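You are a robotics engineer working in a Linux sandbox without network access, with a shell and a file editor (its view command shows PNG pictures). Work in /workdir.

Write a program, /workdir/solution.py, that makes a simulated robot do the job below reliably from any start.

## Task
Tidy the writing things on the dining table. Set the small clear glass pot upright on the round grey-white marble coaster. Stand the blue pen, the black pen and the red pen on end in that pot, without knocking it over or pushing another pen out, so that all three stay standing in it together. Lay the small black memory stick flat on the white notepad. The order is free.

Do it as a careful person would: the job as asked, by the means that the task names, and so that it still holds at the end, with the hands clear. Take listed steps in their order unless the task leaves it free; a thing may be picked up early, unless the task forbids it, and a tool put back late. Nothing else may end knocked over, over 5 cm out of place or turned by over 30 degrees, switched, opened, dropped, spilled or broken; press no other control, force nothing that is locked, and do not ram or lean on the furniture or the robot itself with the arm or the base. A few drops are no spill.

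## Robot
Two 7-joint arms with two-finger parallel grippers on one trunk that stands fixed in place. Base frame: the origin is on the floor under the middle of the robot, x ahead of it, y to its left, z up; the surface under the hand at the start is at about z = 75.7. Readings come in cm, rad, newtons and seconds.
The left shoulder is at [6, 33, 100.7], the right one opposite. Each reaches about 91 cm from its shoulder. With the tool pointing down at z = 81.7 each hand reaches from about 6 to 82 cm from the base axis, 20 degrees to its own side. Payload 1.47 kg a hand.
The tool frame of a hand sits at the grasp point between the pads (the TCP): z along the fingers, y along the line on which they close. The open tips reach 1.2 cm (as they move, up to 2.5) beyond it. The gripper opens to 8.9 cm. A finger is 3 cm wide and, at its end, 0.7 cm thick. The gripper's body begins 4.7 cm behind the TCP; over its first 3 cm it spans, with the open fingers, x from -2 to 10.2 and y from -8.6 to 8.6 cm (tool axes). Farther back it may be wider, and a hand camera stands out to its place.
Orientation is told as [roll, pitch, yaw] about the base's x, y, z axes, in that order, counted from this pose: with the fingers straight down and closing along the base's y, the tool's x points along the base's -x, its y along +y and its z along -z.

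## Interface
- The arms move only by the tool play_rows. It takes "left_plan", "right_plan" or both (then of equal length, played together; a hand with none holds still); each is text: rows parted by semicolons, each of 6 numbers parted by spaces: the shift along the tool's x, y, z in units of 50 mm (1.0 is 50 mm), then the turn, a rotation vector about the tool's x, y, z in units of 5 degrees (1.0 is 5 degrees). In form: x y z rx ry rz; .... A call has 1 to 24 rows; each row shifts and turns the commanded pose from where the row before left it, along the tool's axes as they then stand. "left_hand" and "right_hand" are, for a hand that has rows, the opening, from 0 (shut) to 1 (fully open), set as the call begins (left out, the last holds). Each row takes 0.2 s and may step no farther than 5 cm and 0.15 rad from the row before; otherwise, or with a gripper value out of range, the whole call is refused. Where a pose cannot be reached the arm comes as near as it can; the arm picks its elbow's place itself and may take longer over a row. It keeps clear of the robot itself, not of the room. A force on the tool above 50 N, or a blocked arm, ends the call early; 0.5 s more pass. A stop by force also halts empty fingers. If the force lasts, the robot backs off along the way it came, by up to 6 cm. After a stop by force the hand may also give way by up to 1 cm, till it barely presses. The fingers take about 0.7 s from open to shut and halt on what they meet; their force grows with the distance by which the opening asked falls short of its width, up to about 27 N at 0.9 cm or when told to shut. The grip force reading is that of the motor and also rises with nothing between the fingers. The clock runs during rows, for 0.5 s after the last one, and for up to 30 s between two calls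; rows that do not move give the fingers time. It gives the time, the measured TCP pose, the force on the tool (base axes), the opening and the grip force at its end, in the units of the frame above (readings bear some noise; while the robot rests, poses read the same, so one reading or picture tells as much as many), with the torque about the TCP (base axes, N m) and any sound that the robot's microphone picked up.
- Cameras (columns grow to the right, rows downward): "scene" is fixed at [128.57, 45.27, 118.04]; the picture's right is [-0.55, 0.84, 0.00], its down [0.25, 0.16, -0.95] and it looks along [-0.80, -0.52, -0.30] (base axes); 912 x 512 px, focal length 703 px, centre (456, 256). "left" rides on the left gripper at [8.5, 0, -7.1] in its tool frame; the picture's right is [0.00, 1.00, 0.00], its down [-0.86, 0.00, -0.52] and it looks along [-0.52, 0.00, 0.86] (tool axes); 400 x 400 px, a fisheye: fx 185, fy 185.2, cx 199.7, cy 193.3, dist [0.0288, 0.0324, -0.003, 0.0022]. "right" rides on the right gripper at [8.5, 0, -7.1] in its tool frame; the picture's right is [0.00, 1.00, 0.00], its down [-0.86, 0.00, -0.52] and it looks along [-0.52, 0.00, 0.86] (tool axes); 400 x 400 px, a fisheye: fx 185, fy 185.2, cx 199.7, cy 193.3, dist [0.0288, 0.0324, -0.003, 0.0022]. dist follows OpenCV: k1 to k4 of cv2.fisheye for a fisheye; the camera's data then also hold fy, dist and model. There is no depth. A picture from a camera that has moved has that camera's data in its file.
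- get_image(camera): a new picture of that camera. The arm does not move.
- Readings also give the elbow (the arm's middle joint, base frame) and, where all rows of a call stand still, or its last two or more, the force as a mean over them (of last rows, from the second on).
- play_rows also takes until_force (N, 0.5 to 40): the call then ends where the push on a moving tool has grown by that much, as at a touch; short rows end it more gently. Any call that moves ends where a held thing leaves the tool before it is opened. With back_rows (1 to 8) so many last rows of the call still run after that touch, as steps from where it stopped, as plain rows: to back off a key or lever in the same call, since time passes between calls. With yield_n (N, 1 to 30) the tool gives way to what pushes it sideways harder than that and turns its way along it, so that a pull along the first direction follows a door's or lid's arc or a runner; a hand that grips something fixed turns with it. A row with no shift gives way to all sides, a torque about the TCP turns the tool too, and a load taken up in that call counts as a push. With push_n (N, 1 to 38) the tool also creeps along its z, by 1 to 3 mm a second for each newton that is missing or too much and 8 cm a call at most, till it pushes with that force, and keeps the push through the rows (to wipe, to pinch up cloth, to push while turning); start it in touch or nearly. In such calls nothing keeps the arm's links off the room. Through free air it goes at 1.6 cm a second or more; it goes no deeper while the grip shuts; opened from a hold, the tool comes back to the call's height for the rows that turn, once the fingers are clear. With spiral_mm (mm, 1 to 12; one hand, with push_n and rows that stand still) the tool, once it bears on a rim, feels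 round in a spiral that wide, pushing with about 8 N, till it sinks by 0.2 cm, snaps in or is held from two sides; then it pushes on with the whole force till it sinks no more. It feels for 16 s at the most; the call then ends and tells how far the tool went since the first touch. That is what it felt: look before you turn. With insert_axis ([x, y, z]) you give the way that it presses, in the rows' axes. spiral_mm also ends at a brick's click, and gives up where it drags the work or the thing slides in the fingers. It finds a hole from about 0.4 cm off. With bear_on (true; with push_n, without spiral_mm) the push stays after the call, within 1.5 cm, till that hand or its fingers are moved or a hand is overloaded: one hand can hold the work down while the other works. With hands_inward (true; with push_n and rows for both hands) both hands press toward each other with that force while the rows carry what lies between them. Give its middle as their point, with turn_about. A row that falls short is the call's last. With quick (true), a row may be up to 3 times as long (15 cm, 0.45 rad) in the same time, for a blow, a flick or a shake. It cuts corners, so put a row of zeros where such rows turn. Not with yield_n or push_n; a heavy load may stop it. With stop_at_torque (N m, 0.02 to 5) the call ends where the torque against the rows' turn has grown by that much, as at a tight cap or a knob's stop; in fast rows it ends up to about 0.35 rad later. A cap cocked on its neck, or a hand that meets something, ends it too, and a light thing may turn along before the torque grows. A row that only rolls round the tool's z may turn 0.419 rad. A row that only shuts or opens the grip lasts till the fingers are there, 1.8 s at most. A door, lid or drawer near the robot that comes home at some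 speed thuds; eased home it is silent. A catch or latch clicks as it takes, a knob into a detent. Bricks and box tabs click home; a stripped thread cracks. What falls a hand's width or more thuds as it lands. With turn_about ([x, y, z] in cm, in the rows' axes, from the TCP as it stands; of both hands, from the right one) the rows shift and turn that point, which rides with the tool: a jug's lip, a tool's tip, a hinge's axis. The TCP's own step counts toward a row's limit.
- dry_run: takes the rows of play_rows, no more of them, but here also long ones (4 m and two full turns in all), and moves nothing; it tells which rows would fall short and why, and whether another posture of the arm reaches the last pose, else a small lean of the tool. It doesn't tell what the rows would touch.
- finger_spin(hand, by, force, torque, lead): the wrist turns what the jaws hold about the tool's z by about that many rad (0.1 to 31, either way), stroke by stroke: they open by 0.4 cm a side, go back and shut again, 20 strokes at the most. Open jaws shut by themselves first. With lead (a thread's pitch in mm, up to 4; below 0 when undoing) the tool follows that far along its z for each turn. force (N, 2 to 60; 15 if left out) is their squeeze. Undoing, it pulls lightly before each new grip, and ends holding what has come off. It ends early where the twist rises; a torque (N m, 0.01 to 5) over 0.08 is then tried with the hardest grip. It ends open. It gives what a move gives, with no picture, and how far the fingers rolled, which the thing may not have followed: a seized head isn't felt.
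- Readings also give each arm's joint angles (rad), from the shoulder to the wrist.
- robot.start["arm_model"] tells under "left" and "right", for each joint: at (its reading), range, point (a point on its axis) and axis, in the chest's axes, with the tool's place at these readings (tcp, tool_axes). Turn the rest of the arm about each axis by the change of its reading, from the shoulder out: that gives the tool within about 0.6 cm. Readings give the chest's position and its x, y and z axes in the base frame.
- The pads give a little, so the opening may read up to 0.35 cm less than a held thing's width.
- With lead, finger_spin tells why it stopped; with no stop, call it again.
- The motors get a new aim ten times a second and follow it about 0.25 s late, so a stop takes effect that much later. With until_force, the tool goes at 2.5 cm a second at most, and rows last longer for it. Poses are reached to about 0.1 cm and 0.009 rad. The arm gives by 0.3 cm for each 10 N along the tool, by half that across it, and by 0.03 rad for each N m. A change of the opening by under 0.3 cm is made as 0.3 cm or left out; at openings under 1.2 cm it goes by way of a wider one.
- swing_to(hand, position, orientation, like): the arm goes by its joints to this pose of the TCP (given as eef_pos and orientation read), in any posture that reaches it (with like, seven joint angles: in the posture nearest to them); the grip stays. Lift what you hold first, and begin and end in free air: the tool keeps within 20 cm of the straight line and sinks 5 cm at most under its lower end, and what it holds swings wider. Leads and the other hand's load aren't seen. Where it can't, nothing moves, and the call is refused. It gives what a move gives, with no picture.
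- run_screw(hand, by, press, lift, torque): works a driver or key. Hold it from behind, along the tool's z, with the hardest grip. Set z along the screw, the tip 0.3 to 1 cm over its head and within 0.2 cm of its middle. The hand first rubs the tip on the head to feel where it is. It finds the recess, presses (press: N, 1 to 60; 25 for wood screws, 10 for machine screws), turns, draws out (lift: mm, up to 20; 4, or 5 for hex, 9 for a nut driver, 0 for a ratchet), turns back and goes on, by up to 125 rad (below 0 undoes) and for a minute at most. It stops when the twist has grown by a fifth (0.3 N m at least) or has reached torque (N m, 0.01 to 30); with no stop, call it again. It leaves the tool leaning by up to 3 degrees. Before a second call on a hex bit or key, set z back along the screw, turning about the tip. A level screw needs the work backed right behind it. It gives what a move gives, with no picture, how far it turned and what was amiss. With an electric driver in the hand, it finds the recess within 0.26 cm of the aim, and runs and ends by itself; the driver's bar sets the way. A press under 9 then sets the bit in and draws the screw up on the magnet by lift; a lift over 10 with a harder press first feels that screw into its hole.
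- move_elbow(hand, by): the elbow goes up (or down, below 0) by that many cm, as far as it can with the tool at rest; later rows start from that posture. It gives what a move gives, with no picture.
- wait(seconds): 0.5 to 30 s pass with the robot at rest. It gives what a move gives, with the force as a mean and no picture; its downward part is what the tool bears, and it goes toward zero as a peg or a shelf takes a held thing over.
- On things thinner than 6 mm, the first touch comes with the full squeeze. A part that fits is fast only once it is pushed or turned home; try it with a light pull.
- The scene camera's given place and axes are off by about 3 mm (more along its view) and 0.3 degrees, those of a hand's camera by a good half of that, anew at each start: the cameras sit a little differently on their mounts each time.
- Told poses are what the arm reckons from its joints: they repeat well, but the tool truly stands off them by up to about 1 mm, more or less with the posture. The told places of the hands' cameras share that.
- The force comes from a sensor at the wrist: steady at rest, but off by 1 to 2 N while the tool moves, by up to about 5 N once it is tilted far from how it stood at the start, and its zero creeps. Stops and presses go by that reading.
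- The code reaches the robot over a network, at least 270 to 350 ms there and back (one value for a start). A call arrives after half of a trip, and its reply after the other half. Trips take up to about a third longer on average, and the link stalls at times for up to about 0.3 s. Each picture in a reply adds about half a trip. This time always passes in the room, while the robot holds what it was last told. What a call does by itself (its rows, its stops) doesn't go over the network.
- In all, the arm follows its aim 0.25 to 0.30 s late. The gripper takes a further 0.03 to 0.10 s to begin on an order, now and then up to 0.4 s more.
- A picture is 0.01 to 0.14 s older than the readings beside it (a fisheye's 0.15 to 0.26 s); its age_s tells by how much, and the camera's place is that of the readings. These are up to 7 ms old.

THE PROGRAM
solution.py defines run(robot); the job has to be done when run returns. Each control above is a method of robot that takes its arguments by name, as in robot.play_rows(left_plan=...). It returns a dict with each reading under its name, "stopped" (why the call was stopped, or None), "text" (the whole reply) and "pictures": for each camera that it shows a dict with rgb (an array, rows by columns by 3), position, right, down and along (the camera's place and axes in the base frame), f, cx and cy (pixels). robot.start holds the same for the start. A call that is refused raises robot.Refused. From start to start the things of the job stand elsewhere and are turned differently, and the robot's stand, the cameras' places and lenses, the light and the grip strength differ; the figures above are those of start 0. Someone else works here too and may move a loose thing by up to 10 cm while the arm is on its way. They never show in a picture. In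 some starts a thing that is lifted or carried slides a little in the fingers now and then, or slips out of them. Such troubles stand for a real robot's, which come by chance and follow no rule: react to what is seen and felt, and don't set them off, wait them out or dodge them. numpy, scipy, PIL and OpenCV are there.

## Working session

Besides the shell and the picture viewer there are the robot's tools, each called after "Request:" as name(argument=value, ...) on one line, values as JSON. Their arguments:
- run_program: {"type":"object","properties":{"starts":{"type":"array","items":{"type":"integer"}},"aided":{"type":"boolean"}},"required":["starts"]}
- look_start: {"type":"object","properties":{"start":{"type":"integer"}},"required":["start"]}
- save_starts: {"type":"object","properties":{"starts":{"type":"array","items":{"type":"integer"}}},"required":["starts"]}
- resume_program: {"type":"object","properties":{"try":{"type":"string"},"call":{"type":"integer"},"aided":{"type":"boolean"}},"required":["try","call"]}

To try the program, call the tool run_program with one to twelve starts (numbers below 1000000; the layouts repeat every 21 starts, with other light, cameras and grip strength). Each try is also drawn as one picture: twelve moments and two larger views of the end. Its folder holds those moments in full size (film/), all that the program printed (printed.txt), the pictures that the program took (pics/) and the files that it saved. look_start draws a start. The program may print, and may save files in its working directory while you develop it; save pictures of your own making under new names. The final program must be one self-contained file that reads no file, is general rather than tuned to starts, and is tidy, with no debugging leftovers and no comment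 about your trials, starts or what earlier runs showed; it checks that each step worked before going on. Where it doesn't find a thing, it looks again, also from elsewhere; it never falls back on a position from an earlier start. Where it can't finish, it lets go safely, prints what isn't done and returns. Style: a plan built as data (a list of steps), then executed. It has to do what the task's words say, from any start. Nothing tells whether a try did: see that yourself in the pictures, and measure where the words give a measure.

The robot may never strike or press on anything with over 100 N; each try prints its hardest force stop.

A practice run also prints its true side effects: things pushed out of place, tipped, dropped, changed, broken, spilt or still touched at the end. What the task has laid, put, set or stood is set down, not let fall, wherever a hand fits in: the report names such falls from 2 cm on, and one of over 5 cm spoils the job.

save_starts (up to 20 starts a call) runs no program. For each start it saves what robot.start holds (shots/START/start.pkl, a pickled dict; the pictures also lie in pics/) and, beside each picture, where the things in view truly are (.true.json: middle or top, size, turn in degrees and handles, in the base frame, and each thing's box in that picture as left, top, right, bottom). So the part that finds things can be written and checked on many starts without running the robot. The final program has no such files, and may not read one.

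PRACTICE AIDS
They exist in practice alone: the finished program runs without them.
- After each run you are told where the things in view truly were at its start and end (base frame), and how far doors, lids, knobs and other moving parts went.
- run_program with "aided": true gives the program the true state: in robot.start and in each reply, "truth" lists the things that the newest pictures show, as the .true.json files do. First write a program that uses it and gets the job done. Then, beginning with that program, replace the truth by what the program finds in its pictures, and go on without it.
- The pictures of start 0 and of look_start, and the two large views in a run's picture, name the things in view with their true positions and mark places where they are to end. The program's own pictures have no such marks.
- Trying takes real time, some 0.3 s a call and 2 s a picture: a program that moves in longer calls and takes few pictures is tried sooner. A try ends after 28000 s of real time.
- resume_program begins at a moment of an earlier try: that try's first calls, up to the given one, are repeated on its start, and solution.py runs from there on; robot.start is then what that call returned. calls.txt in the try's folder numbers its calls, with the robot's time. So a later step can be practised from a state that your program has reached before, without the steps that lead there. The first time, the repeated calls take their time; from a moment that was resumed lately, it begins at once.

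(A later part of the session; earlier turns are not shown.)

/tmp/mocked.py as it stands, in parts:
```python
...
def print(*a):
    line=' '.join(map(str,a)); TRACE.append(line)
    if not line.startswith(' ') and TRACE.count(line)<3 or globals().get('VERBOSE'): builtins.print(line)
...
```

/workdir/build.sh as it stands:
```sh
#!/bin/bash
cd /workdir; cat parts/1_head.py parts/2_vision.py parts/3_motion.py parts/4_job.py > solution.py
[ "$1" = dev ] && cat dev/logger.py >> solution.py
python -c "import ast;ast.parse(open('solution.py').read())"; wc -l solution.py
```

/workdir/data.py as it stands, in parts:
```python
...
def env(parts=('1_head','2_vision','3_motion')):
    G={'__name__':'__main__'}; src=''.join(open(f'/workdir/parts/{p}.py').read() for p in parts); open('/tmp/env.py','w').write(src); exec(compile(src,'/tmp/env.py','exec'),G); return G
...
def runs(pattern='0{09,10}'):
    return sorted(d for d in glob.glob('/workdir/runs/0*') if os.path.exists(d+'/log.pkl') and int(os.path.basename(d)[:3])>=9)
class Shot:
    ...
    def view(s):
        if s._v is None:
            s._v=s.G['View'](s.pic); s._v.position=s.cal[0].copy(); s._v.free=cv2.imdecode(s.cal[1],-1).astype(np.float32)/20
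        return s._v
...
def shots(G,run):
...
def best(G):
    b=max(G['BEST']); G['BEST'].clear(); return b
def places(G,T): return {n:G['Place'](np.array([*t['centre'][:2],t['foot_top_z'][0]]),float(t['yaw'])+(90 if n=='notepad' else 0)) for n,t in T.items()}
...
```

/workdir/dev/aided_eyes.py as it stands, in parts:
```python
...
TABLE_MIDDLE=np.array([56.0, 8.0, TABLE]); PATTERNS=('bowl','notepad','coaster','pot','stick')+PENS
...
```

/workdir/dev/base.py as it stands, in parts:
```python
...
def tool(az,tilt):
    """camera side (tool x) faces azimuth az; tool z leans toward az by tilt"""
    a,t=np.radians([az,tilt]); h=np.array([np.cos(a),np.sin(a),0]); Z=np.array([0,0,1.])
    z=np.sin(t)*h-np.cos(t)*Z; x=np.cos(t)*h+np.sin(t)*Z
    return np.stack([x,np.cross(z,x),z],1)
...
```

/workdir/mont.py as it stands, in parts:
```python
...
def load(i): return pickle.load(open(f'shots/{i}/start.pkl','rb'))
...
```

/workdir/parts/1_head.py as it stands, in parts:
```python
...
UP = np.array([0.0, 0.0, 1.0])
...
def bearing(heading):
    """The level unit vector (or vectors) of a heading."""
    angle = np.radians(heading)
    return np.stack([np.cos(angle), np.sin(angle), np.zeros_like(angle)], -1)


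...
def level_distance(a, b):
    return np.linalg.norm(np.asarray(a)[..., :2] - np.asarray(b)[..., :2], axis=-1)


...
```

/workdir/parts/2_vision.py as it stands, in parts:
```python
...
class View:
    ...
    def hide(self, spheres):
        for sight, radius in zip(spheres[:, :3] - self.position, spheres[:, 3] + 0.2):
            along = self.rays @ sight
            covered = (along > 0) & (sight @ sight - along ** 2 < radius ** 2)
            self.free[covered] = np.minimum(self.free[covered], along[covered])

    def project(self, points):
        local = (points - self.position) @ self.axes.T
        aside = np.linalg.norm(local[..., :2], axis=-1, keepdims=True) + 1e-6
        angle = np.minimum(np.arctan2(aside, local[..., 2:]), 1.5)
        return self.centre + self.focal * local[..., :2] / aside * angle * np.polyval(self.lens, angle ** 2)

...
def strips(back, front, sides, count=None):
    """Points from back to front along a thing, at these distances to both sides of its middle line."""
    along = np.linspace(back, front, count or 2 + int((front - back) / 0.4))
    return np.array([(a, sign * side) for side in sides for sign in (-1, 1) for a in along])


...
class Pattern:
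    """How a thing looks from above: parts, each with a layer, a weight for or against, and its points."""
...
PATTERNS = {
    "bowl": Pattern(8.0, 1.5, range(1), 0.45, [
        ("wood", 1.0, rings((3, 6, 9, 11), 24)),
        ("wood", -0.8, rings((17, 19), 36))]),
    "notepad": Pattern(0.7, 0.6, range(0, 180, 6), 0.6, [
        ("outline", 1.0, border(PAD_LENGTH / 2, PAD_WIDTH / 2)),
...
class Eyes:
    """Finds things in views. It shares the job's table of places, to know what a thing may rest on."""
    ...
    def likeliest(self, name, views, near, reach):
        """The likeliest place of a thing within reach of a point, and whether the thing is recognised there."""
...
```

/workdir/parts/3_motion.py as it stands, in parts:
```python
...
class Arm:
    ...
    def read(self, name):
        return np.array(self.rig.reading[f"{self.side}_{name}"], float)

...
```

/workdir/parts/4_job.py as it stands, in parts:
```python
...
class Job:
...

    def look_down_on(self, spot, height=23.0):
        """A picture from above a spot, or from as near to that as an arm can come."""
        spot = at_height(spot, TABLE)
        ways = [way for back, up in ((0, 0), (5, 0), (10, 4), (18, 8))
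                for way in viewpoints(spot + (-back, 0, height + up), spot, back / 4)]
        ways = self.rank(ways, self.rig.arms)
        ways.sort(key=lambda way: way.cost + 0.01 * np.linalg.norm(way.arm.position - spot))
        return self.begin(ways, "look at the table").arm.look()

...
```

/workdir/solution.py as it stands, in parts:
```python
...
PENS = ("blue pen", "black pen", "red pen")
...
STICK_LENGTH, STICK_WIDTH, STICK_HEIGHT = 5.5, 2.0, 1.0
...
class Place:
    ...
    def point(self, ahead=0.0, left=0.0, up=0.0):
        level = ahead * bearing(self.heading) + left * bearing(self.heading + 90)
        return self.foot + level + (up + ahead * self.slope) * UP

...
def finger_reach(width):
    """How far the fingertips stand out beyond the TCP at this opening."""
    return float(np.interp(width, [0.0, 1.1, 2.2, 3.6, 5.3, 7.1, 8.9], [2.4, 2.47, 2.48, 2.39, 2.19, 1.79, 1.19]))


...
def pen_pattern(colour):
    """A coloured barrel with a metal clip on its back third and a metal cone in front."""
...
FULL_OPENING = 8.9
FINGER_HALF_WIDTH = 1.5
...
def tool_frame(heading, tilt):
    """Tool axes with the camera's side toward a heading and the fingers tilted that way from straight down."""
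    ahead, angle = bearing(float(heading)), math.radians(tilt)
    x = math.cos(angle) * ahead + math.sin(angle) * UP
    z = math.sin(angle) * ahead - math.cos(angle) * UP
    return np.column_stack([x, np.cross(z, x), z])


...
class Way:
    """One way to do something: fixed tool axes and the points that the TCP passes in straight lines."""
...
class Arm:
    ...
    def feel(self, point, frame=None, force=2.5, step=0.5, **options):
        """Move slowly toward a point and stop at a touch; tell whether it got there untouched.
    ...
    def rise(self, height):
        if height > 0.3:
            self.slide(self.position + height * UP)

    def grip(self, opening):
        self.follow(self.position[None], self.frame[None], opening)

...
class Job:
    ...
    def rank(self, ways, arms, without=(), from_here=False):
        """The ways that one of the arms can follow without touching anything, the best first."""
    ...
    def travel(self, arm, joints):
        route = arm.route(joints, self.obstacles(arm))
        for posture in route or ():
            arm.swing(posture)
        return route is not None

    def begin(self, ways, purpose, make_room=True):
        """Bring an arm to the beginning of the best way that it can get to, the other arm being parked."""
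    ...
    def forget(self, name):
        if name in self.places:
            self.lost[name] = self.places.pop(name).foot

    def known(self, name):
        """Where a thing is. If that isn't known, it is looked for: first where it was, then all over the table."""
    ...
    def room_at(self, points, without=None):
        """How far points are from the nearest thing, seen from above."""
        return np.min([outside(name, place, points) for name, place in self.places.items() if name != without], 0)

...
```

Request:
run_program(starts=[0,3,7,12,17,20], aided=true)

```text
start 0: the program ran to its end; ended at 649 s after 275 calls; force stops 0; side effects: memory stick was let fall 2 cm into its place; picture: runs/025_start0/film.png
truly, at the start (base frame, cm): yoghurt pot middle [45.4, 27.7, 79.1], turned 9.0 degrees; marble coaster middle [67.8, 2.5, 76.3], turned 70.0 degrees; pen middle [52.9, -36.1, 76.2], turned -63.0 degrees; pen middle [46.9, 3.8, 76.2], turned 30.0 degrees; pen middle [47.3, -10.7, 76.2], turned 98.0 degrees; memory stick middle [81.2, 0.5, 76.2], turned -93.0 degrees; notepad middle [70.8, -32.3, 76.1], turned 180.0 degrees
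truly, at the end (base frame, cm): yoghurt pot middle [45.4, 27.7, 79.1], turned 9.0 degrees; marble coaster middle [67.8, 2.5, 76.3], turned 70.0 degrees; pen middle [52.9, -36.1, 76.2], turned -63.0 degrees; pen middle [46.9, 3.8, 76.2], turned 30.0 degrees; pen middle [47.3, -10.7, 76.2], turned 98.0 degrees; memory stick middle [69.0, -18.4, 76.7], turned 167.0 degrees; notepad middle [70.8, -32.3, 76.1], turned 180.0 degrees; lip balm middle [96.0, -22.6, 77.2], turned -93.0 degrees; fruit bowl middle [74.7, 55.6, 94.0], turned -58.0 degrees
DROP 33 0.6 ([75.4, -21.0, 76.7], 21, [75.7, 77.7])
the stick slipped out of the fingers
DROP 58 0.8 ([70.7, -20.6, 76.7], 16, [75.4, 77.9])
the stick slipped out of the fingers
DROP 76 1.4 ([69.0, -18.4, 76.7], 90, [75.7, 77.7])
the stick is nowhere to be seen
could not get hold of the stick
could not get hold of the stick
at target False
cpu 241.595831961

start 3: the program ran to its end; ended at 381 s after 182 calls; force stops 0; side effects: none; picture: runs/025_start3/film.png
truly, at the start (base frame, cm): yoghurt pot middle [60.9, 22.8, 79.1], turned 62.0 degrees; marble coaster middle [57.4, 7.1, 76.3], turned -64.0 degrees; pen middle [46.8, -16.1, 76.2], turned -165.0 degrees; pen middle [35.2, 11.9, 76.2], turned -53.0 degrees; pen middle [40.0, -6.1, 76.2], turned 146.0 degrees; memory stick middle [73.6, 6.8, 76.2], turned -85.0 degrees; notepad middle [67.6, -26.3, 76.1], turned -139.0 degrees
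truly, at the end (base frame, cm): yoghurt pot middle [60.9, 22.8, 79.1], turned 62.0 degrees; marble coaster middle [57.4, 7.1, 76.3], turned -64.0 degrees; pen middle [46.8, -16.1, 76.2], turned -165.0 degrees; pen middle [35.2, 11.9, 76.2], turned -53.0 degrees; pen middle [40.0, -6.1, 76.2], turned 146.0 degrees; memory stick middle [67.8, -26.3, 77.0], turned -76.0 degrees; notepad middle [67.7, -26.3, 76.1], turned -140.0 degrees; lip balm middle [91.5, -14.1, 77.2], turned -85.0 degrees; fruit bowl middle [59.5, 60.5, 94.0], turned -50.0 degrees; comb middle [77.6, 31.5, 76.0], turned -13.0 degrees
DROP 24 1.5 ([69.1, -13.6, 76.5], 7, [75.7, 77.3])
the stick slipped out of the fingers
DROP 47 2.1 ([66.2, -10.9, 76.2], 0, [75.7, 76.7])
the stick slipped out of the fingers
DROP 71 1.3 ([65.5, -13.5, 76.7], 90, [75.7, 77.7])
could not get hold of the stick
DROP 143 2.0 ([67.8, -11.6, 76.2], 180, [75.7, 76.7])
at target True
cpu 128.793127105

start 7: the program ran to its end; ended at 399 s after 171 calls; force stops 0; side effects: memory stick was let fall 3 cm into its place; picture: runs/025_start7/film.png
truly, at the start (base frame, cm): yoghurt pot middle [44.4, 10.0, 79.1], turned 100.0 degrees; marble coaster middle [56.9, 9.6, 76.3], turned -7.0 degrees; pen middle [60.0, -20.3, 76.2], turned 113.0 degrees; pen middle [37.5, 19.7, 76.2], turned 10.0 degrees; pen middle [27.9, 3.5, 76.2], turned 161.0 degrees; memory stick middle [71.9, 11.8, 76.2], turned -83.0 degrees; notepad middle [74.7, -17.0, 76.1], turned 0.0 degrees
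truly, at the end (base frame, cm): yoghurt pot middle [44.4, 10.0, 79.1], turned 100.0 degrees; marble coaster middle [56.9, 9.6, 76.3], turned -7.0 degrees; pen middle [60.0, -20.3, 76.2], turned 113.0 degrees; pen middle [37.5, 19.7, 76.2], turned 10.0 degrees; pen middle [27.9, 3.5, 76.2], turned 161.0 degrees; memory stick middle [77.6, -3.7, 76.2], turned -116.0 degrees; notepad middle [74.7, -17.0, 76.1], turned 0.0 degrees; lip balm middle [90.4, -8.5, 77.2], turned -83.0 degrees; comb middle [75.0, 36.6, 76.0], turned -11.0 degrees; fruit bowl middle [56.0, 64.9, 94.0], turned -48.0 degrees
DROP 24 0.6 ([77.3, -6.0, 76.9], 15, [75.7, 78.1])
the stick slipped out of the fingers
DROP 43 2.8 ([77.6, -3.7, 76.2], 0, [75.7, 76.7])
the stick slipped out of the fingers
could not get hold of the stick
could not get hold of the stick
at target False
cpu 179.055137194

start 12: the program ran to its end; ended at 569 s after 259 calls; force stops 0; side effects: none; picture: runs/025_start12/film.png
truly, at the start (base frame, cm): yoghurt pot middle [58.4, 20.3, 79.1], turned -160.0 degrees; marble coaster middle [45.9, 11.9, 76.3], turned 2.0 degrees; pen middle [44.6, -6.3, 76.2], turned 55.0 degrees; pen middle [34.2, 21.6, 76.2], turned 97.0 degrees; pen middle [32.9, 7.8, 76.2], turned 90.0 degrees; memory stick middle [74.4, 10.2, 76.2], turned -95.0 degrees; notepad middle [61.3, -18.1, 76.1], turned -65.0 degrees
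truly, at the end (base frame, cm): yoghurt pot middle [58.4, 20.3, 79.1], turned -160.0 degrees; marble coaster middle [45.9, 11.9, 76.3], turned 2.0 degrees; pen middle [44.6, -6.3, 76.2], turned 55.0 degrees; pen middle [34.2, 21.6, 76.2], turned 97.0 degrees; pen middle [32.9, 7.8, 76.2], turned 90.0 degrees; memory stick middle [55.2, -8.4, 76.7], turned 73.0 degrees; notepad middle [61.3, -18.2, 76.1], turned -66.0 degrees; lip balm middle [88.4, -13.4, 77.2], turned -95.0 degrees
DROP 24 1.4 ([61.8, -8.2, 76.7], 11, [75.7, 77.8])
the stick slipped out of the fingers
DROP 42 0.1 ([58.1, -9.6, 76.5], 6, [75.7, 77.2])
the stick slipped out of the fingers
could not get hold of the stick
DROP 88 1.8 ([55.2, -8.4, 76.7], 90, [75.7, 77.7])
could not get hold of the stick
at target False
cpu 222.779537584

start 17: the program ran to its end; ended at 331 s after 157 calls; force stops 0; side effects: none; picture: runs/025_start17/film.png
truly, at the start (base frame, cm): yoghurt pot middle [65.0, 29.0, 79.1], turned 58.0 degrees; marble coaster middle [62.0, 3.0, 76.3], turned 100.0 degrees; pen middle [48.7, -8.2, 76.2], turned 140.0 degrees; pen middle [45.2, 26.0, 76.2], turned 164.0 degrees; pen middle [39.4, 5.3, 76.2], turned 171.0 degrees; memory stick middle [78.0, 1.1, 76.2], turned -90.0 degrees; notepad middle [61.1, -29.9, 76.1], turned -62.0 degrees
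truly, at the end (base frame, cm): yoghurt pot middle [65.0, 29.0, 79.1], turned 58.0 degrees; marble coaster middle [62.0, 3.0, 76.3], turned 100.0 degrees; pen middle [48.7, -8.2, 76.2], turned 140.0 degrees; pen middle [45.2, 26.0, 76.2], turned 164.0 degrees; pen middle [39.4, 5.3, 76.2], turned 171.0 degrees; memory stick middle [61.2, -30.0, 77.0], turned -174.0 degrees; notepad middle [61.1, -30.0, 76.1], turned -62.0 degrees; lip balm middle [94.2, -21.2, 77.2], turned -90.0 degrees; fruit bowl middle [68.1, 55.6, 94.0], turned -55.0 degrees
DROP 26 1.5 ([63.6, -18.4, 76.2], 0, [75.7, 76.7])
the stick slipped out of the fingers
DROP 43 0.4 ([61.8, -19.3, 76.7], 20, [75.7, 77.6])
the stick slipped out of the fingers
DROP 59 1.1 ([61.8, -19.7, 76.2], 0, [75.7, 76.7])
DROP 86 1.4 ([58.4, -20.2, 76.2], 0, [75.7, 76.7])
could not get hold of the stick
could not get hold of the stick
at target True
cpu 111.97161931

start 20: the program ran to its end; ended at 217 s after 105 calls; force stops 0; side effects: none; picture: runs/025_start20/film.png
truly, at the start (base frame, cm): yoghurt pot middle [56.9, 30.7, 79.1], turned 9.0 degrees; marble coaster middle [50.1, 2.9, 76.3], turned -163.0 degrees; pen middle [39.0, -8.7, 76.2], turned 168.0 degrees; pen middle [37.4, 27.0, 76.2], turned 115.0 degrees; pen middle [31.2, 11.4, 76.2], turned 29.0 degrees; memory stick middle [69.4, 2.9, 76.2], turned -90.0 degrees; notepad middle [62.0, -26.8, 76.1], turned 31.0 degrees
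truly, at the end (base frame, cm): yoghurt pot middle [56.9, 30.7, 79.1], turned 9.0 degrees; marble coaster middle [50.1, 2.9, 76.3], turned -163.0 degrees; pen middle [39.0, -8.7, 76.2], turned 168.0 degrees; pen middle [37.4, 27.0, 76.2], turned 115.0 degrees; pen middle [31.2, 11.4, 76.2], turned 29.0 degrees; memory stick middle [62.2, -26.8, 77.0], turned 0.0 degrees; notepad middle [62.1, -26.7, 76.1], turned 31.0 degrees; lip balm middle [85.6, -19.3, 77.2], turned -90.0 degrees; fruit bowl middle [59.5, 57.5, 94.0], turned -55.0 degrees; comb middle [75.3, 27.2, 76.0], turned -18.0 degrees
DROP 25 1.8 ([66.0, -15.1, 76.5], 6, [75.7, 77.3])
the stick slipped out of the fingers
DROP 41 1.1 ([68.3, -19.3, 76.2], 0, [75.7, 76.7])
the stick slipped out of the fingers
DROP 67 2.2 ([71.4, -18.9, 76.2], 0, [75.7, 76.7])
DROP 84 1.3 ([71.2, -23.9, 76.6], 13, [75.4, 77.7])
at target True
cpu 59.191209981
```

```bash
cd /workdir && cat > tr.sh <<'E'
#!/bin/bash
# tr.sh run from to
awk -v a=$2 -v b=$3 '/^  #/{n=substr($1,2)+0} n>=a&&n<=b' runs/$1/trace.txt | grep -v "swing<travel\| pic[0-9]* " | sed 's/  */ /g; s/ q \[.*\]//; s/ F\[[^]]*\]//; s/STOP.*/STOP/; s/ in tool.*//; s/<put:stick//; s/likeliest //; s/(.memory stick., 0)/stick/' | cut -c1-130
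E
chmod +x tr.sh; ./tr.sh 025_start7 43 72; echo; ./tr.sh 025_start17 86 120
```

```text
 #43 t110.6 r grip<_c [75.55, -4.15, 89.75] w0.0
DROP 43 2.8 ([77.6, -3.7, 76.2], 0, [75.7, 76.7])
the stick slipped out of the fingers
 ~ notepad ([74.79, -16.84, 75.7], 90.3, 0.0) [1.06, 1.06, 0.69, 0.47] 
 ~ stick ([77.66, -3.44, 75.7], 244.0, 0.0) [1.09, 0.86, 0.85, 0.67] 
 ~ stick ([77.46, -3.69, 75.7], 244.0, 0.0) [0.76, 0.76, 0.6, 0.6] UNSURE
 ~ stick ([77.54, -3.66, 75.7], 244.6, 0.0) [1.3, 1.0, 0.96, 0.83] 
 ~ stick ([77.51, -3.71, 75.7], 245.0, 0.0) [0.82, 0.82, 0.67, 0.64] UNSURE
 ~ stick ([77.54, -3.63, 75.7], 244.6, 0.0) [1.31, 0.99, 0.93, 0.82] 
 ~ stick ([78.0, -2.81, 75.7], 68.4, 0.0) [0.83, 0.81, 0.81, 0.63] UNSURE
 ~ stick ([77.52, -3.68, 75.7], 244.6, 0.0) [1.3, 0.98, 0.96, 0.81] 
 ~ stick ([77.82, -2.86, 75.7], 59.2, 0.0) [0.83, 0.79, 0.79, 0.63] UNSURE
 ~ stick ([77.57, -3.66, 75.7], 245.2, 0.0) [1.33, 1.02, 1.01, 0.81] 
 ~ stick ([77.95, -2.68, 75.7], 66.4, 0.0) [0.87, 0.81, 0.81, 0.72] UNSURE
could not get hold of the stick
 #64 t158.9 r slide<rise<recover [77.5, -3.72, 89.79] w0.0
 ~ notepad ([74.82, -16.94, 75.7], 90.6, 0.0) [1.03, 1.03, 0.5, 0.49] 
 ~ stick ([77.67, -3.49, 75.7], 245.2, 0.0) [1.08, 0.86, 0.83, 0.7] 
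 ~ stick ([77.53, -3.66, 75.7], 245.6, 0.0) [0.81, 0.81, 0.63, 0.63] UNSURE
 ~ stick ([77.57, -3.61, 75.7], 244.6, 0.0) [1.31, 0.99, 0.99, 0.66] 
 ~ stick ([77.98, -2.63, 75.7], 64.4, 0.0) [0.84, 0.81, 0.81, 0.63] UNSURE

 #86 t187.0 r grip<_c [58.75, -21.19, 89.46] w0.0
DROP 86 1.4 ([58.4, -20.2, 76.2], 0, [75.7, 76.7])
the stick slipped out of the fingers
 ~ notepad ([61.09, -29.96, 75.7], 28.0, 0.0) [1.08, 1.08, 0.55, 0.41] 
 ~ stick ([58.34, -20.15, 75.7], 184.6, 0.0) [1.17, 1.04, 0.76, 0.76] 
 ~ stick ([51.99, -10.98, 75.7], 152.0, 0.0) [0.38, 0.37, 0.36, 0.35] UNSURE
 ~ stick ([58.32, -20.23, 75.7], 185.2, 0.0) [1.3, 1.13, 0.87, 0.68] 
 ~ stick ([51.99, -11.13, 75.7], 157.6, 0.0) [0.38, 0.37, 0.37, 0.37] UNSURE
 ~ stick ([58.32, -20.23, 75.7], 185.2, 0.0) [1.28, 1.11, 0.86, 0.68] 
 ~ stick ([51.95, -11.03, 75.7], 158.8, 0.0) [0.39, 0.37, 0.36, 0.36] UNSURE
 ~ stick ([58.3, -20.23, 75.7], 185.2, 0.0) [1.29, 1.12, 0.87, 0.74] 
 ~ stick ([52.06, -11.08, 75.7], 160.6, 0.0) [0.38, 0.36, 0.36, 0.35] UNSURE
 ~ stick ([58.35, -20.23, 75.7], 185.8, 0.0) [1.29, 1.12, 0.87, 0.69] 
 ~ stick ([51.97, -11.13, 75.7], 157.4, 0.0) [0.39, 0.37, 0.37, 0.36] UNSURE
could not get hold of the stick
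 #107 t233.3 r slide<rise<recover [58.32, -20.19, 89.73] w0.0
 ~ notepad ([61.12, -29.99, 75.7], 27.7, 0.0) [1.12, 1.12, 0.53, 0.38] 
 ~ stick ([58.37, -20.24, 75.7], 184.6, 0.0) [1.18, 1.05, 0.74, 0.73] 
 ~ stick ([51.96, -11.1, 75.7], 159.4, 0.0) [0.37, 0.37, 0.37, 0.35] UNSURE
 ~ stick ([58.32, -20.24, 75.7], 185.2, 0.0) [1.3, 1.12, 0.86, 0.69] 
 ~ stick ([51.95, -11.12, 75.7], 156.4, 0.0) [0.39, 0.37, 0.36, 0.36] UNSURE
 ~ stick ([58.3, -20.21, 75.7], 184.6, 0.0) [1.27, 1.11, 0.87, 0.74] 
 ~ stick ([51.99, -11.09, 75.7], 158.0, 0.0) [0.39, 0.37, 0.37, 0.36] UNSURE
```

```bash
cd /workdir && cat > crop.py <<'E'
"""crop.py name run:i,i,... : crops round the true place of a thing"""
import sys,pickle,numpy as np,cv2,data
G=data.env(); out=[]
for a in sys.argv[2:]:
    run,ii=a.split(':'); S=data.shots(G,'/workdir/runs/'+run)
    for i in map(int,ii.split(',')):
        s=S[i]; v=s.view(); p=np.array(s.T[sys.argv[1]]['centre']); u=v.project(p[None])[0]; w=int(185*11/np.linalg.norm(p-v.position))
        out.append(cv2.resize(cv2.getRectSubPix(s.pic['rgb'],(w,w),tuple(map(float,u))),(240,240),interpolation=cv2.INTER_CUBIC)); cv2.putText(out[-1],f'{run[:3]}s{run[9:]}:{i}',(2,14),0,0.5,(0,255,0))
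while len(out)%5: out.append(out[0]*0)
cv2.imwrite('/tmp/crop.png',np.vstack([np.hstack(out[i:i+5]) for i in range(0,len(out),5)])[...,::-1])
E
grep "pic.*take" runs/025_start7/trace.txt | awk '{printf $2" "}'; echo; grep "pic.*take" runs/025_start17/trace.txt | awk '{printf $1$2" "}'; echo; sed -n 40,80p data.py; ./tr.sh 025_start12 42 86 | head -50
```

```text
pic4 pic5 pic6 pic9 pic10 pic11 pic13 pic14 pic15 pic16 pic17 pic18 pic19 pic20 pic21 pic23 pic24 pic25 pic26 pic27 pic28 pic29 pic30 pic31 pic33 pic34 pic35 pic36 pic37 pic38 pic39 pic40 pic41 pic43 pic44 pic45 pic46 pic47 pic48 pic49 pic50 pic51 pic53 pic54 pic55 pic56 pic57 pic58 pic59 pic60 pic61 pic63 pic64 pic65 pic66 pic67 pic68 pic69 pic70 pic71 
#14pic4 #16pic5 #18pic6 #31pic8 #33pic9 #35pic10 #47pic12 #49pic13 #51pic14 #63pic16 #65pic17 #67pic18 #69pic19 #71pic20 #74pic21 #76pic22 #78pic23 #90pic25 #92pic26 #94pic27 #96pic28 #98pic29 #100pic30 #102pic31 #104pic32 #106pic33 #111pic35 #113pic36 #115pic37 #117pic38 #119pic39 #121pic40 #123pic41 #125pic42 #127pic43 #132pic45 #134pic46 #136pic47 #139pic48 #141pic49 #143pic50 #145pic51 
    """Records the best match of each search, and lets every search succeed."""
    real=G['climb']; G['BEST']=[]
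    def climb(*a):
        r=real(*a); G['BEST'].append(r[1]); return r
    G['climb']=climb; G['LEAST']={n:p.least for n,p in G['PATTERNS'].items()}
    for p in G['PATTERNS'].values(): p.least=-9
def best(G):
    b=max(G['BEST']); G['BEST'].clear(); return b
def places(G,T): return {n:G['Place'](np.array([*t['centre'][:2],t['foot_top_z'][0]]),float(t['yaw'])+(90 if n=='notepad' else 0)) for n,t in T.items()}
def true_rods(G,t):
    """Both readings (tip down, tip up) of a pen's truth."""
    h=t['foot_top_z'][1]-t['foot_top_z'][0]; UP=G['UP']; Rod=G['Rod']
    e=np.radians(np.arange(0,85,0.25)); e=e[np.argmin(np.abs(12*np.sin(e)+1.3*np.cos(e)-h))]
    if abs(np.degrees(e)-t['tilt'])<3 or h>11.85 and t['tilt']>70: e=np.radians(t['tilt'])
    a=-G['bearing'](float(t['yaw']))*np.cos(e)+UP*np.sin(e); c=np.array(t['centre']); m=a*[-1,-1,1]
    return Rod(c-6*a,a,True),Rod(c-6*m,m,False)
 #42 t107.8 r grip<_c [59.49, -11.11, 89.54] w0.0
DROP 42 0.1 ([58.1, -9.6, 76.5], 6, [75.7, 77.2])
the stick slipped out of the fingers
 ~ notepad ([61.23, -18.04, 75.7], 24.6, 0.0) [1.06, 1.06, 0.83, 0.7] 
 ~ stick ([57.98, -9.57, 75.7], 0.6, 0.0) [1.11, 0.89, 0.86, 0.85] 
 ~ stick ([46.36, -5.51, 75.7], 64.0, 0.0) [0.62, 0.61, 0.6, 0.51] UNSURE
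 ~ stick ([58.08, -9.72, 75.7], -0.6, 0.0) [1.23, 1.04, 0.88, 0.74] 
 ~ stick ([46.93, -4.85, 75.7], 63.4, 0.0) [0.64, 0.61, 0.58, 0.58] UNSURE
 ~ stick ([58.06, -9.72, 75.7], -0.6, 0.0) [1.23, 1.03, 0.8, 0.67] 
 ~ stick ([43.59, -9.36, 75.7], 223.4, 0.0) [0.64, 0.62, 0.59, 0.54] UNSURE
 ~ stick ([58.08, -9.69, 75.7], 0.6, 0.0) [1.22, 1.02, 0.82, 0.74] 
 ~ stick ([43.8, -9.25, 75.7], 224.6, 0.0) [0.62, 0.62, 0.61, 0.52] UNSURE
 ~ stick ([58.09, -9.66, 75.7], 0.0, 0.0) [1.22, 1.02, 0.81, 0.71] 
 ~ stick ([46.44, -5.66, 75.7], 60.0, 0.0) [0.63, 0.61, 0.6, 0.57] UNSURE
could not get hold of the stick
 #63 t149.7 r slide<rise<recover [58.06, -8.1, 89.71] w0.0
 ~ notepad ([61.3, -18.09, 75.7], 24.3, 0.0) [1.08, 1.08, 0.94, 0.72] 
 ~ stick ([58.08, -9.59, 75.7], 1.2, 0.0) [1.09, 0.88, 0.87, 0.75] 
 ~ stick ([58.08, -9.92, 75.7], -0.6, 0.0) [1.13, 1.12, 0.96, 0.63] 
 #68 t160.2 r slide<feel<take:stick [58.1, -8.34, 82.75] w7.33
 ~ stick ([58.18, -9.94, 75.7], 1.2, 0.0) [1.21, 1.21, 1.05, 0.82] 
 #70 t163.2 r slide<feel<take:stick [58.18, -8.43, 80.08] w7.33
 ~ stick ([58.09, -10.01, 75.7], -1.2, 0.0) [1.14, 1.14, 1.09, 0.8] 
 #72 t166.0 r slide<feel<close_on<take:stick [58.15, -8.4, 78.62] w7.33 STOP
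 #73 t167.3 r slide<feel<close_on<take:stick [58.18, -8.41, 78.59] w7.33 STOP
 #74 t168.9 r slide<rise<take:stick [58.15, -8.47, 86.69] w7.29
 ~ stick ([58.06, -9.94, 75.7], -0.6, 0.0) [1.31, 1.31, 1.08, 0.89] 
 #77 t176.5 r slide<feel<take:stick [58.08, -8.43, 82.95] w7.33
 ~ stick ([58.06, -9.99, 75.7], 0.0, 0.0) [1.32, 1.32, 1.05, 0.86] 
 #79 t179.5 r slide<feel<take:stick [58.04, -8.54, 80.34] w7.33
 ~ stick ([58.12, -9.99, 75.7], -0.6, 0.0) [1.31, 1.31, 1.0, 0.86] 
 #81 t182.7 r slide<feel<close_on<take:stick [58.13, -8.61, 78.03] w7.33 STOP
 #82 t183.7 r slide<close_on<take:stick [58.06, -8.61, 78.39] w7.33
 #83 t185.5 r grip<close_on<take:stick [58.16, -8.58, 78.41] w5.52
 #84 t187.0 r slide<_c [58.06, -8.63, 81.45] w5.52
 * stick [58.1, -9.6, 79.5] 1.0 6 [78.7, 80.3]
 #85 t189.4 r slide<_c [53.99, -9.72, 81.37] w5.52
 * stick [54.7, -10.4, 79.4] 43.0 6 [78.6, 80.2]
 #86 t190.9 r grip<_c [54.0, -9.69, 81.41] w8.88
 * stick [55.2, -8.4, 76.7] 73.0 90 [75.7, 77.7]
```

```bash
cd /workdir && OMP_NUM_THREADS=1 python crop.py stick 025_start7:14,15,16,19 025_start17:27 025_start12:15,33,34,35,36 025_start0:20,21,22 025_start3:20,21
```

```text
(no output)
```

View /tmp/crop.png

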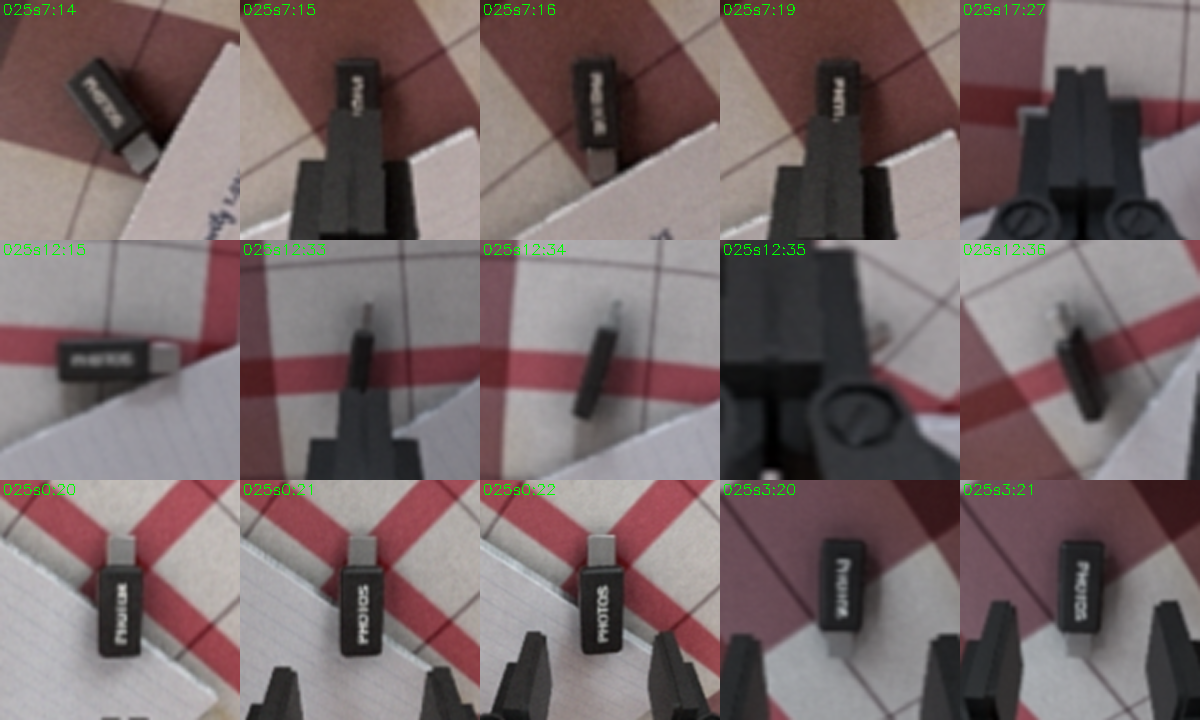

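```bash
cd /workdir && cat > ev9.py <<'E'
"""Stick patterns on the logged pictures: match at the true place, and the best one elsewhere."""
import sys,glob,numpy as np,data,pickle
from dataclasses import replace
G=data.env(); globals().update({k:G[k] for k in 'Pattern strips climb Eyes PATTERNS UP bearing level_distance'.split()})
EDGE=Pattern(1.0, 0.2, range(0, 360, 12), 0.9, [
        ("black", 1.0, strips(-2.5, 1.2, (0.1, 0.35))),
        ("black", -1.0, strips(-2.5, 1.2, (0.85, 1.05, 1.4))),
        ("black", -0.7, strips(-5.2, -3.6, (0.1, 0.4), 4)),
        ("black", -0.5, strips(2.6, 4.2, (0.1, 0.4), 4)),
        ("edge", 0.3, strips(-2.5, 1.2, [0.55]))])
FLAT=PATTERNS['stick']; data.spy(G); EDGE.least=-9; R=[]
for run in sorted(sum((glob.glob(f'/workdir/runs/{g}') for g in sys.argv[2:]),[])):
    seen=set()
    for s in data.shots(G,run):
        t=s.T.get('stick')
        if not t or 'notepad' not in s.T or not any(k in s.tag for k in('look_down_on','take:stick')) or t['foot_top_z'][0]>77: continue
        v=s.view(); c=np.array(t['centre']); key=(*np.round(v.position/2),*c)
        if key in seen: continue
        seen.add(key); P=data.places(G,s.T); E=Eyes({k:P[k] for k in('notepad','coaster') if k in P}); row=[]
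        for pat in (FLAT,EDGE):
            PATTERNS['stick']=pat; p=E.likeliest('stick',[v],c,1.0)[0]; row+=[data.best(G),level_distance(p.foot,c)]
            free=v.free.copy(); v.hide(np.array([[*c,3.2]])); p=E.likeliest('stick',[v],v.position,28.)[0]; row.append(data.best(G)); v.free=free
        d=v.position-c; R.append((repr(s),t['tilt'],np.degrees(np.arctan(abs(d@bearing(t['yaw']+90.))/d[2])),level_distance(v.position,c),s.arm().width,*row)); s._v=None
pickle.dump(R,open(sys.argv[1],'wb'))
E
export OMP_NUM_THREADS=1; (python ev9.py /tmp/a.pkl '024*' '025*' & python ev9.py /tmp/b.pkl '013*' '014*'; wait) ; cat > ev9s.py <<'E'
import pickle,numpy as np
R=pickle.load(open('/tmp/a.pkl','rb'))+pickle.load(open('/tmp/b.pkl','rb')); A=np.array([r[1:] for r in R]); np.set_printoptions(precision=2,suppress=True,linewidth=150)
print('false flat',np.sort(A[:,6])[-8:],'false edge',np.sort(A[:,9])[-8:],[R[i][0] for i in np.argsort(A[:,9])[-3:]])
near=(A[:,2]<16)&(A[:,3]>2)
for n,m in(('flat',near&((A[:,0]<3)|(A[:,0]>170))),('aslant',near&(A[:,0]>3)&(A[:,0]<60))):
    print(n,m.sum(),'flat',np.percentile(A[m,4],[0,5,25,50]),'edge',np.percentile(A[m,7],[50,95,100]))
for r in sorted([r for r in R if 60<r[1]<120 and r[3]<20],key=lambda r:r[2]): print(r[0],np.array(r[2:]))
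E
python ev9s.py
```

```text
false flat [1.07 1.08 1.08 1.09 1.09 1.11 1.11 1.11] false edge [1.01 1.01 1.01 1.01 1.03 1.03 1.03 1.05] ['025_start0:10', '025_start20:15', '025_start3:27']
flat 174 flat [0.37 1.14 1.27 1.33] edge [0.71 0.85 0.93]
aslant 21 flat [1.04 1.14 1.21 1.3 ] edge [0.71 0.78 0.79]
025_start12:53 [0.   0.56 0.   0.89 1.46 0.65 1.09 1.32 0.82]
025_start0:39 [0.01 0.16 8.88 0.81 0.28 0.84 1.06 0.31 1.  ]
025_start0:38 [0.06 8.2  8.88 0.71 1.08 0.55 0.99 1.01 0.6 ]
025_start0:46 [0.15 6.08 8.88 0.7  1.12 0.69 1.   0.42 0.9 ]
025_start0:54 [0.22 6.27 8.88 0.73 1.24 0.7  1.05 0.32 0.83]
025_start12:47 [0.27 0.94 0.   0.58 0.57 0.65 0.62 0.81 0.76]
025_start12:38 [0.38 0.46 0.   0.89 1.48 0.67 1.09 1.37 0.76]
025_start3:25 [0.65 0.3  0.   0.99 0.36 0.54 1.1  0.16 0.45]
025_start12:37 [0.74 7.93 0.   0.88 0.93 0.62 1.07 0.12 0.82]
025_start12:34 [0.82 1.75 0.   0.88 1.49 0.65 1.07 1.38 0.75]
025_start12:33 [0.95 2.92 0.   0.66 0.69 0.62 0.64 0.83 0.83]
025_start3:29 [0.98 7.13 7.32 0.96 0.46 0.66 1.11 0.43 0.87]
025_start12:59 [1.79 7.81 0.   0.9  0.81 0.66 1.08 0.12 0.8 ]
025_start12:31 [1.8  1.83 0.   0.85 0.58 0.66 1.09 0.18 0.79]
025_start12:79 [2.17 8.16 0.   0.88 1.02 0.65 1.07 0.34 0.83]
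025_start12:71 [ 4.2  18.97  0.    0.66  1.47  0.73  0.72  0.58  0.99]
025_start0:35 [4.79 2.47 8.88 0.81 0.32 0.62 1.06 0.19 0.65]
025_start0:24 [5.8  2.78 0.   0.84 0.4  0.73 1.11 1.15 0.66]
025_start3:36 [7.32 2.73 7.32 1.03 0.25 0.66 1.08 0.13 0.81]
025_start3:37 [10.24  3.1   7.32  1.08  0.18  0.64  1.04  0.07  0.77]
025_start3:38 [12.26  3.14  7.32  0.91  0.19  0.61  1.01  0.13  0.78]
025_start3:24 [14.18  5.19  0.    0.65  0.33  0.49  0.58  0.22  0.48]
025_start0:29 [16.72  7.83  0.    0.89  0.35  0.89  1.04  0.38  0.65]
025_start3:32 [18.27 14.38  7.32  0.81  0.97  0.68  0.87  0.27  0.72]
025_start12:30 [21.34 11.41  0.    0.96  0.2   0.73  0.93  0.26  0.75]
025_start12:36 [24.89 16.85  0.    0.98  0.48  0.81  1.03  0.41  0.79]
025_start3:49 [25.65  8.26  7.32  1.15  0.25  0.62  0.94  0.33  0.95]
025_start0:88 [26.58  8.27  8.88  0.83  0.11  0.56  1.07  0.63  0.75]
025_start3:35 [26.74 13.25  7.32  1.09  0.23  0.66  1.07  0.09  1.01]
025_start3:23 [26.78 12.59  0.    1.1   0.31  0.7   0.99  0.08  0.95]
025_start3:26 [29.77  9.7   0.    1.24  0.41  0.5   0.86  0.12  1.01]
025_start0:23 [31.19 14.    0.    0.87  0.35  0.74  1.02  0.63  0.54]
025_start3:50 [32.19  8.38  7.32  1.16  0.3   0.66  0.92  0.7   0.9 ]
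025_start0:26 [36.02 18.21  0.   -0.18  1.64  0.85 -0.39  1.49  0.82]
025_start3:27 [36.7   9.68  7.32  1.29  0.46  0.48  0.79  0.38  1.05]
025_start3:51 [39.24  8.4   7.32  1.14  0.36  0.75  0.67  0.43  0.78]
025_start3:28 [42.86  9.55  7.32  1.09  0.5   0.47  0.69  0.35  0.96]
```

```bash
cd /workdir && python - <<'E'
s=open('ev9.py').read()
a=s.index('EDGE=Pattern'); b=s.index("FLAT=")
s=s[:a]+'''EDGE=Pattern(1.3, 0.2, range(0, 180, 12), 0.9, [
        ("black", 1.0, strips(-1.85, 1.85, (0.1, 0.35))),
        ("black", -1.0, strips(-1.85, 1.85, (0.85, 1.0))),
        ("black", -0.6, strips(-4.2, -2.9, (0.1, 0.4), 4)),
        ("black", -0.6, strips(2.9, 4.2, (0.1, 0.4), 4)),
        ("outline", 0.3, strips(-1.85, 1.85, [0.55]))])
'''+s[b:]
s=s.replace("row.append(data.best(G)); v.free","row.append(data.best(G)); far=(np.round(level_distance(p.foot,v.position)),np.round(level_distance(p.foot,c)),np.round(level_distance(p.foot,P['black pen'].foot)) if 'black pen' in P else -1); row[-1]>(0.97 if pat is FLAT else 0.8) and print(s,pat is FLAT,round(row[-1],2),*far,s.tag[:20]); v.free")
open('ev9.py','w').write(s)
E
export OMP_NUM_THREADS=1; (python ev9.py /tmp/a.pkl '024*' '025*' & python ev9.py /tmp/b.pkl '013*' '014*'; wait) > /tmp/f.txt; grep -c True /tmp/f.txt; grep True /tmp/f.txt | sort -k3 | tail -8;  grep -c False /tmp/f.txt; grep False /tmp/f.txt | sort -k3 | tail -10; python ev9s.py | awk 'NR<=3{print;next}{printf "%s ",$0; if(NR%2)print ""}' | sed 's/025_start//g; s/  */ /g'
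```

```text
71
025_start17:9 True 1.07 12.0 0.0 48.0 look_down_on<inspect
014_start55:11 True 1.08 5.0 1.0 29.0 take:stick<put:stick
013_start50:14 True 1.08 9.0 1.0 44.0 take:stick<put:stick
014_start55:10 True 1.09 5.0 1.0 29.0 take:stick<put:stick
013_start50:12 True 1.09 8.0 1.0 44.0 take:stick<put:stick
013_start49:6 True 1.11 27.0 0.0 35.0 look_down_on<known:p
025_start12:6 True 1.11 5.0 0.0 42.0 take:stick<put:stick
013_start47:40 True 1.11 6.0 33.0 5.0 look_down_on<inspect
56
024_start630012:8 False 0.92 6.0 1.0 43.0 take:stick<put:stick
025_start0:39 False 0.93 1.0 1.0 32.0 look_down_on<known:s
014_start70:43 False 0.93 2.0 32.0 1.0 look_down_on<inspect
025_start0:24 False 0.93 3.0 0.0 31.0 look_down_on<known:s
025_start17:17 False 0.94 9.0 1.0 49.0 look_down_on<inspect
025_start20:14 False 0.95 27.0 26.0 82.0 take:stick<put:stick
025_start3:28 False 0.99 9.0 1.0 39.0 take:stick<put:stick
025_start3:26 False 1.03 9.0 1.0 39.0 take:stick<put:stick
025_start3:27 False 1.04 9.0 1.0 39.0 take:stick<put:stick
025_start0:10 False 1.06 11.0 1.0 39.0 look_down_on<inspect
false flat [1.07 1.08 1.08 1.09 1.09 1.11 1.11 1.11] false edge [0.93 0.93 0.94 0.95 0.99 1.03 1.04 1.06] ['3:26', '3:27', '0:10']
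flat 174 flat [0.37 1.14 1.27 1.33] edge [0.64 0.83 0.93]
aslant 21 flat [1.04 1.14 1.21 1.3 ] edge [0.61 0.71 0.71]
12:53 [0. 0.56 0. 0.89 1.46 0.65 0.93 0.69 0.89] 0:39 [0.01 0.16 8.88 0.81 0.28 0.84 0.95 0.59 0.93] 
0:38 [0.06 8.2 8.88 0.71 1.08 0.55 0.91 0.49 0.54] 0:46 [0.15 6.08 8.88 0.7 1.12 0.69 0.92 0.51 0.81] 
0:54 [0.22 6.27 8.88 0.73 1.24 0.7 0.95 0.42 0.78] 12:47 [0.27 0.94 0. 0.58 0.57 0.65 0.29 0.58 0.69] 
12:38 [0.38 0.46 0. 0.89 1.48 0.67 0.94 0.74 0.9 ] 3:25 [0.65 0.3 0. 0.99 0.36 0.54 0.94 0.47 0.9 ] 
12:37 [0.74 7.93 0. 0.88 0.93 0.62 0.94 0.97 0.78] 12:34 [0.82 1.75 0. 0.88 1.49 0.65 0.91 0.76 0.82] 
12:33 [0.95 2.92 0. 0.66 0.69 0.62 0.49 0.42 0.78] 3:29 [0.98 7.13 7.32 0.96 0.46 0.66 1.03 0.44 0.86] 
12:59 [1.79 7.81 0. 0.9 0.81 0.66 0.93 0.76 0.76] 12:31 [1.8 1.83 0. 0.85 0.58 0.66 0.92 0.88 0.83] 
12:79 [2.17 8.16 0. 0.88 1.02 0.65 0.97 0.92 0.78] 12:71 [ 4.2 18.97 0. 0.66 1.47 0.73 0.54 1.1 0.87] 
0:35 [4.79 2.47 8.88 0.81 0.32 0.62 0.93 0.68 0.85] 0:24 [5.8 2.78 0. 0.84 0.4 0.73 0.98 0.42 0.93] 
3:36 [7.32 2.73 7.32 1.03 0.25 0.66 0.93 0.52 0.88] 3:37 [10.24 3.1 7.32 1.08 0.18 0.64 0.92 0.68 0.8 ] 
3:38 [12.26 3.14 7.32 0.91 0.19 0.61 0.98 0.51 0.81] 3:24 [14.18 5.19 0. 0.65 0.33 0.49 0.48 0.79 0.39] 
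0:29 [16.72 7.83 0. 0.89 0.35 0.89 0.93 0.43 0.81] 3:32 [18.27 14.38 7.32 0.81 0.97 0.68 0.69 0.47 0.6 ] 
12:30 [21.34 11.41 0. 0.96 0.2 0.73 0.81 0.73 0.58] 12:36 [24.89 16.85 0. 0.98 0.48 0.81 0.85 0.87 0.69] 
3:49 [25.65 8.26 7.32 1.15 0.25 0.62 0.86 0.76 0.83] 0:88 [26.58 8.27 8.88 0.83 0.11 0.56 0.98 0.84 0.79] 
3:35 [26.74 13.25 7.32 1.09 0.23 0.66 0.91 0.51 0.92] 3:23 [26.78 12.59 0. 1.1 0.31 0.7 0.84 0.65 0.83] 
3:26 [29.77 9.7 0. 1.24 0.41 0.5 0.72 0.3 1.03] 0:23 [31.19 14. 0. 0.87 0.35 0.74 0.96 0.5 0.78] 
3:50 [32.19 8.38 7.32 1.16 0.3 0.66 0.65 0.57 0.73] 0:26 [36.02 18.21 0. -0.18 1.64 0.85 -0.69 1.47 0.58] 
3:27 [36.7 9.68 7.32 1.29 0.46 0.48 0.7 0.84 1.04] 3:51 [39.24 8.4 7.32 1.14 0.36 0.75 0.58 0.61 0.57] 
3:28 [42.86 9.55 7.32 1.09 0.5 0.47 0.76 0.75 0.99] 
```

```bash
cd /workdir && cat > ed.py <<'E'
def edit(part,*pairs):
    p=f'/workdir/{part}.py' if '/' in part else f'/workdir/parts/{part}.py'; s=open(p).read()
    for a,b in zip(pairs[::2],pairs[1::2]):
        assert s.count(a)==1,(s.count(a),a)
        s=s.replace(a,b)
    open(p,'w').write(s)
E
python - <<'E'
from ed import edit
edit('1_head','''    slope: float = 0.0

''','''    slope: float = 0.0
    on_edge: bool = False  # a stick that has fallen may stand on its narrow side

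''')
edit('2_vision',
'''    **{pen: pen_pattern(pen.split()[0]) for pen in PENS},
}
''','''    **{pen: pen_pattern(pen.split()[0]) for pen in PENS},
}
STICK_ON_EDGE = Pattern(STICK_WIDTH / 2, 0.2, range(0, 360, 12), 0.92, [
    ("black", 1.0, strips(-2.5, 1.2, (0.1, 0.35))),
    ("black", -1.0, strips(-2.5, 1.2, (0.85, 1.05, 1.4))),
    ("black", -0.7, strips(-5.2, -3.6, (0.1, 0.4), 4)),
    ("black", -0.5, strips(2.6, 4.2, (0.1, 0.4), 4)),
    ("edge", 0.3, strips(-2.5, 1.2, [0.55]))])
''',
'def guesses(self, name, views, near, reach):','def guesses(self, name, pattern, views, near, reach):',
'pattern, plans = PATTERNS[name], {}','plans = {}',
'''    def likeliest(self, name, views, near, reach):
        """The likeliest place of a thing within reach of a point, and whether the thing is recognised there."""''',
'''    def likeliest(self, name, pattern, views, near, reach):
        """The likeliest place of a thing within reach of a point, and by how much its match is good enough."""''',
'pattern, last = PATTERNS[name], self.places.get(name)','last = self.places.get(name)',
'''        guesses = list(self.guesses(name, views, near, reach)) + ([(*last.foot[:2], last.heading)] if last else [])
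''','''        guesses = list(self.guesses(name, pattern, views, near, reach))
        guesses += [(*last.foot[:2], last.heading)] if last else []
''',
'matches[best] > pattern.least','matches[best] - pattern.least',
'''        place, recognised = self.likeliest(name, views, near, reach)
        return place if recognised else None
''','''        """The place of a thing within reach of a point, or None."""
        place, margin = self.likeliest(name, PATTERNS[name], views, near, reach)
        if name == "stick":
            standing, standing_margin = self.likeliest(name, STICK_ON_EDGE, views, views[0].position, 12.0)
            if standing_margin > max(margin, 0):
                return replace(standing, on_edge=True)
        return place if margin > 0 else None
''')
edit('4_job',
'''            self.places[name], sure = self.eyes.likeliest(name, views, TABLE_MIDDLE, 70.0 if name == "bowl" else 56.0)
            if not sure:
''','''            reach = 70.0 if name == "bowl" else 56.0
            self.places[name], margin = self.eyes.likeliest(name, PATTERNS[name], views, TABLE_MIDDLE, reach)
            if margin < 0:
''',
'''    return level_distance(before.foot, after.foot) > distance or turned > 10 * distance''',
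'''    return level_distance(before.foot, after.foot) > distance or turned > 10 * distance or after.on_edge''',
'''            try:
                if self.travel(way.arm, way.joints):
                    return way
            except Trouble:
                self.failed.append(way)
                raise
''','''            try:
                if not self.travel(way.arm, way.joints):
                    continue
            except Trouble:
                self.failed.append(way)
                raise
            if way.arm.width < way.width - 1 and not (self.hold and self.hold.arm is way.arm):
                way.arm.grip(way.width)  # shut fingers are in the camera's way
            return way
''',
'''        if arm.width < FULL_OPENING - 1 and not (self.hold and self.hold.arm is arm):
            arm.grip(FULL_OPENING)
''','',
'''        if name not in self.places or target not in self.places:
            return False''','''        if name not in self.places or target not in self.places or self.places[name].on_edge:
            return False''',
'''            aim = self.known(name)
            ways =''','''            aim = self.known(name)
            if aim.on_edge:
                self.lay_flat(name)
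                continue
            ways =''',
'''            if not seen:
                self.forget(name)
        self.forget(name)''','''            if not seen:
                self.failed.append(way)
                self.forget(name)
        self.forget(name)''',
'''    def put(self, name, target):''','''    def lay_flat(self, name):
        """Nudge the top of the stick, which stands on its narrow side, so that it tips onto its broad one."""
        place, ways = self.places[name], []
        for side in (-1, 1):
            cost = -min(abs(self.room_at(place.point(left=-2.0 * side), without=name)), 2.0) / 2
            for frame in (tool_frame(place.heading + turn, tilt) for turn in (0, 180) for tilt in (0, 20, 40)):
                tips = [place.point(0, left * side, STICK_WIDTH + up)
                        for left, up in ((2.4, 7.0), (2.4, -0.35), (-0.4, -0.35), (-0.4, 7.0))]
                ways.append(Way(frame, list(tips - frame @ (-FINGER_HALF_WIDTH, 0, finger_reach(0))), cost, 0.0))
        way = self.begin(self.rank(ways, self.rig.arms, without=(name,)), f"lay the {name} flat")
        self.forget(name)
        way.arm.grip(0.0)
        if way.arm.feel(way.points[1], way.frame):
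            way.arm.feel(way.points[2], step=0.2)
        way.arm.rise(7.0)
        self.failed.append(way)  # should it still stand, it is nudged another way

    def put(self, name, target):''')
edit('dev/logger',"'' if r[1] else 'UNSURE'","('' if r[1]>0 else 'UNSURE')+(' EDGE' if a[1] is globals().get('STICK_ON_EDGE') else '')")
E
grep -n "likeliest\|def find" dev/aided_eyes.py; ./build.sh dev; cat dev/edge.py >> solution.py
```

```text
45:    def likeliest(self, name, views, near, reach):
52:    def find(self, name, views, near, reach):
53:        p,ok=self.likeliest(name,views,near,reach); return p if ok else None
54:    def find_carried(self, view, foot):
56:    def find_held(self, name, views, held, position, frame): return held
57:    def find_potted(self, name, view, expected):
1515 solution.py
```

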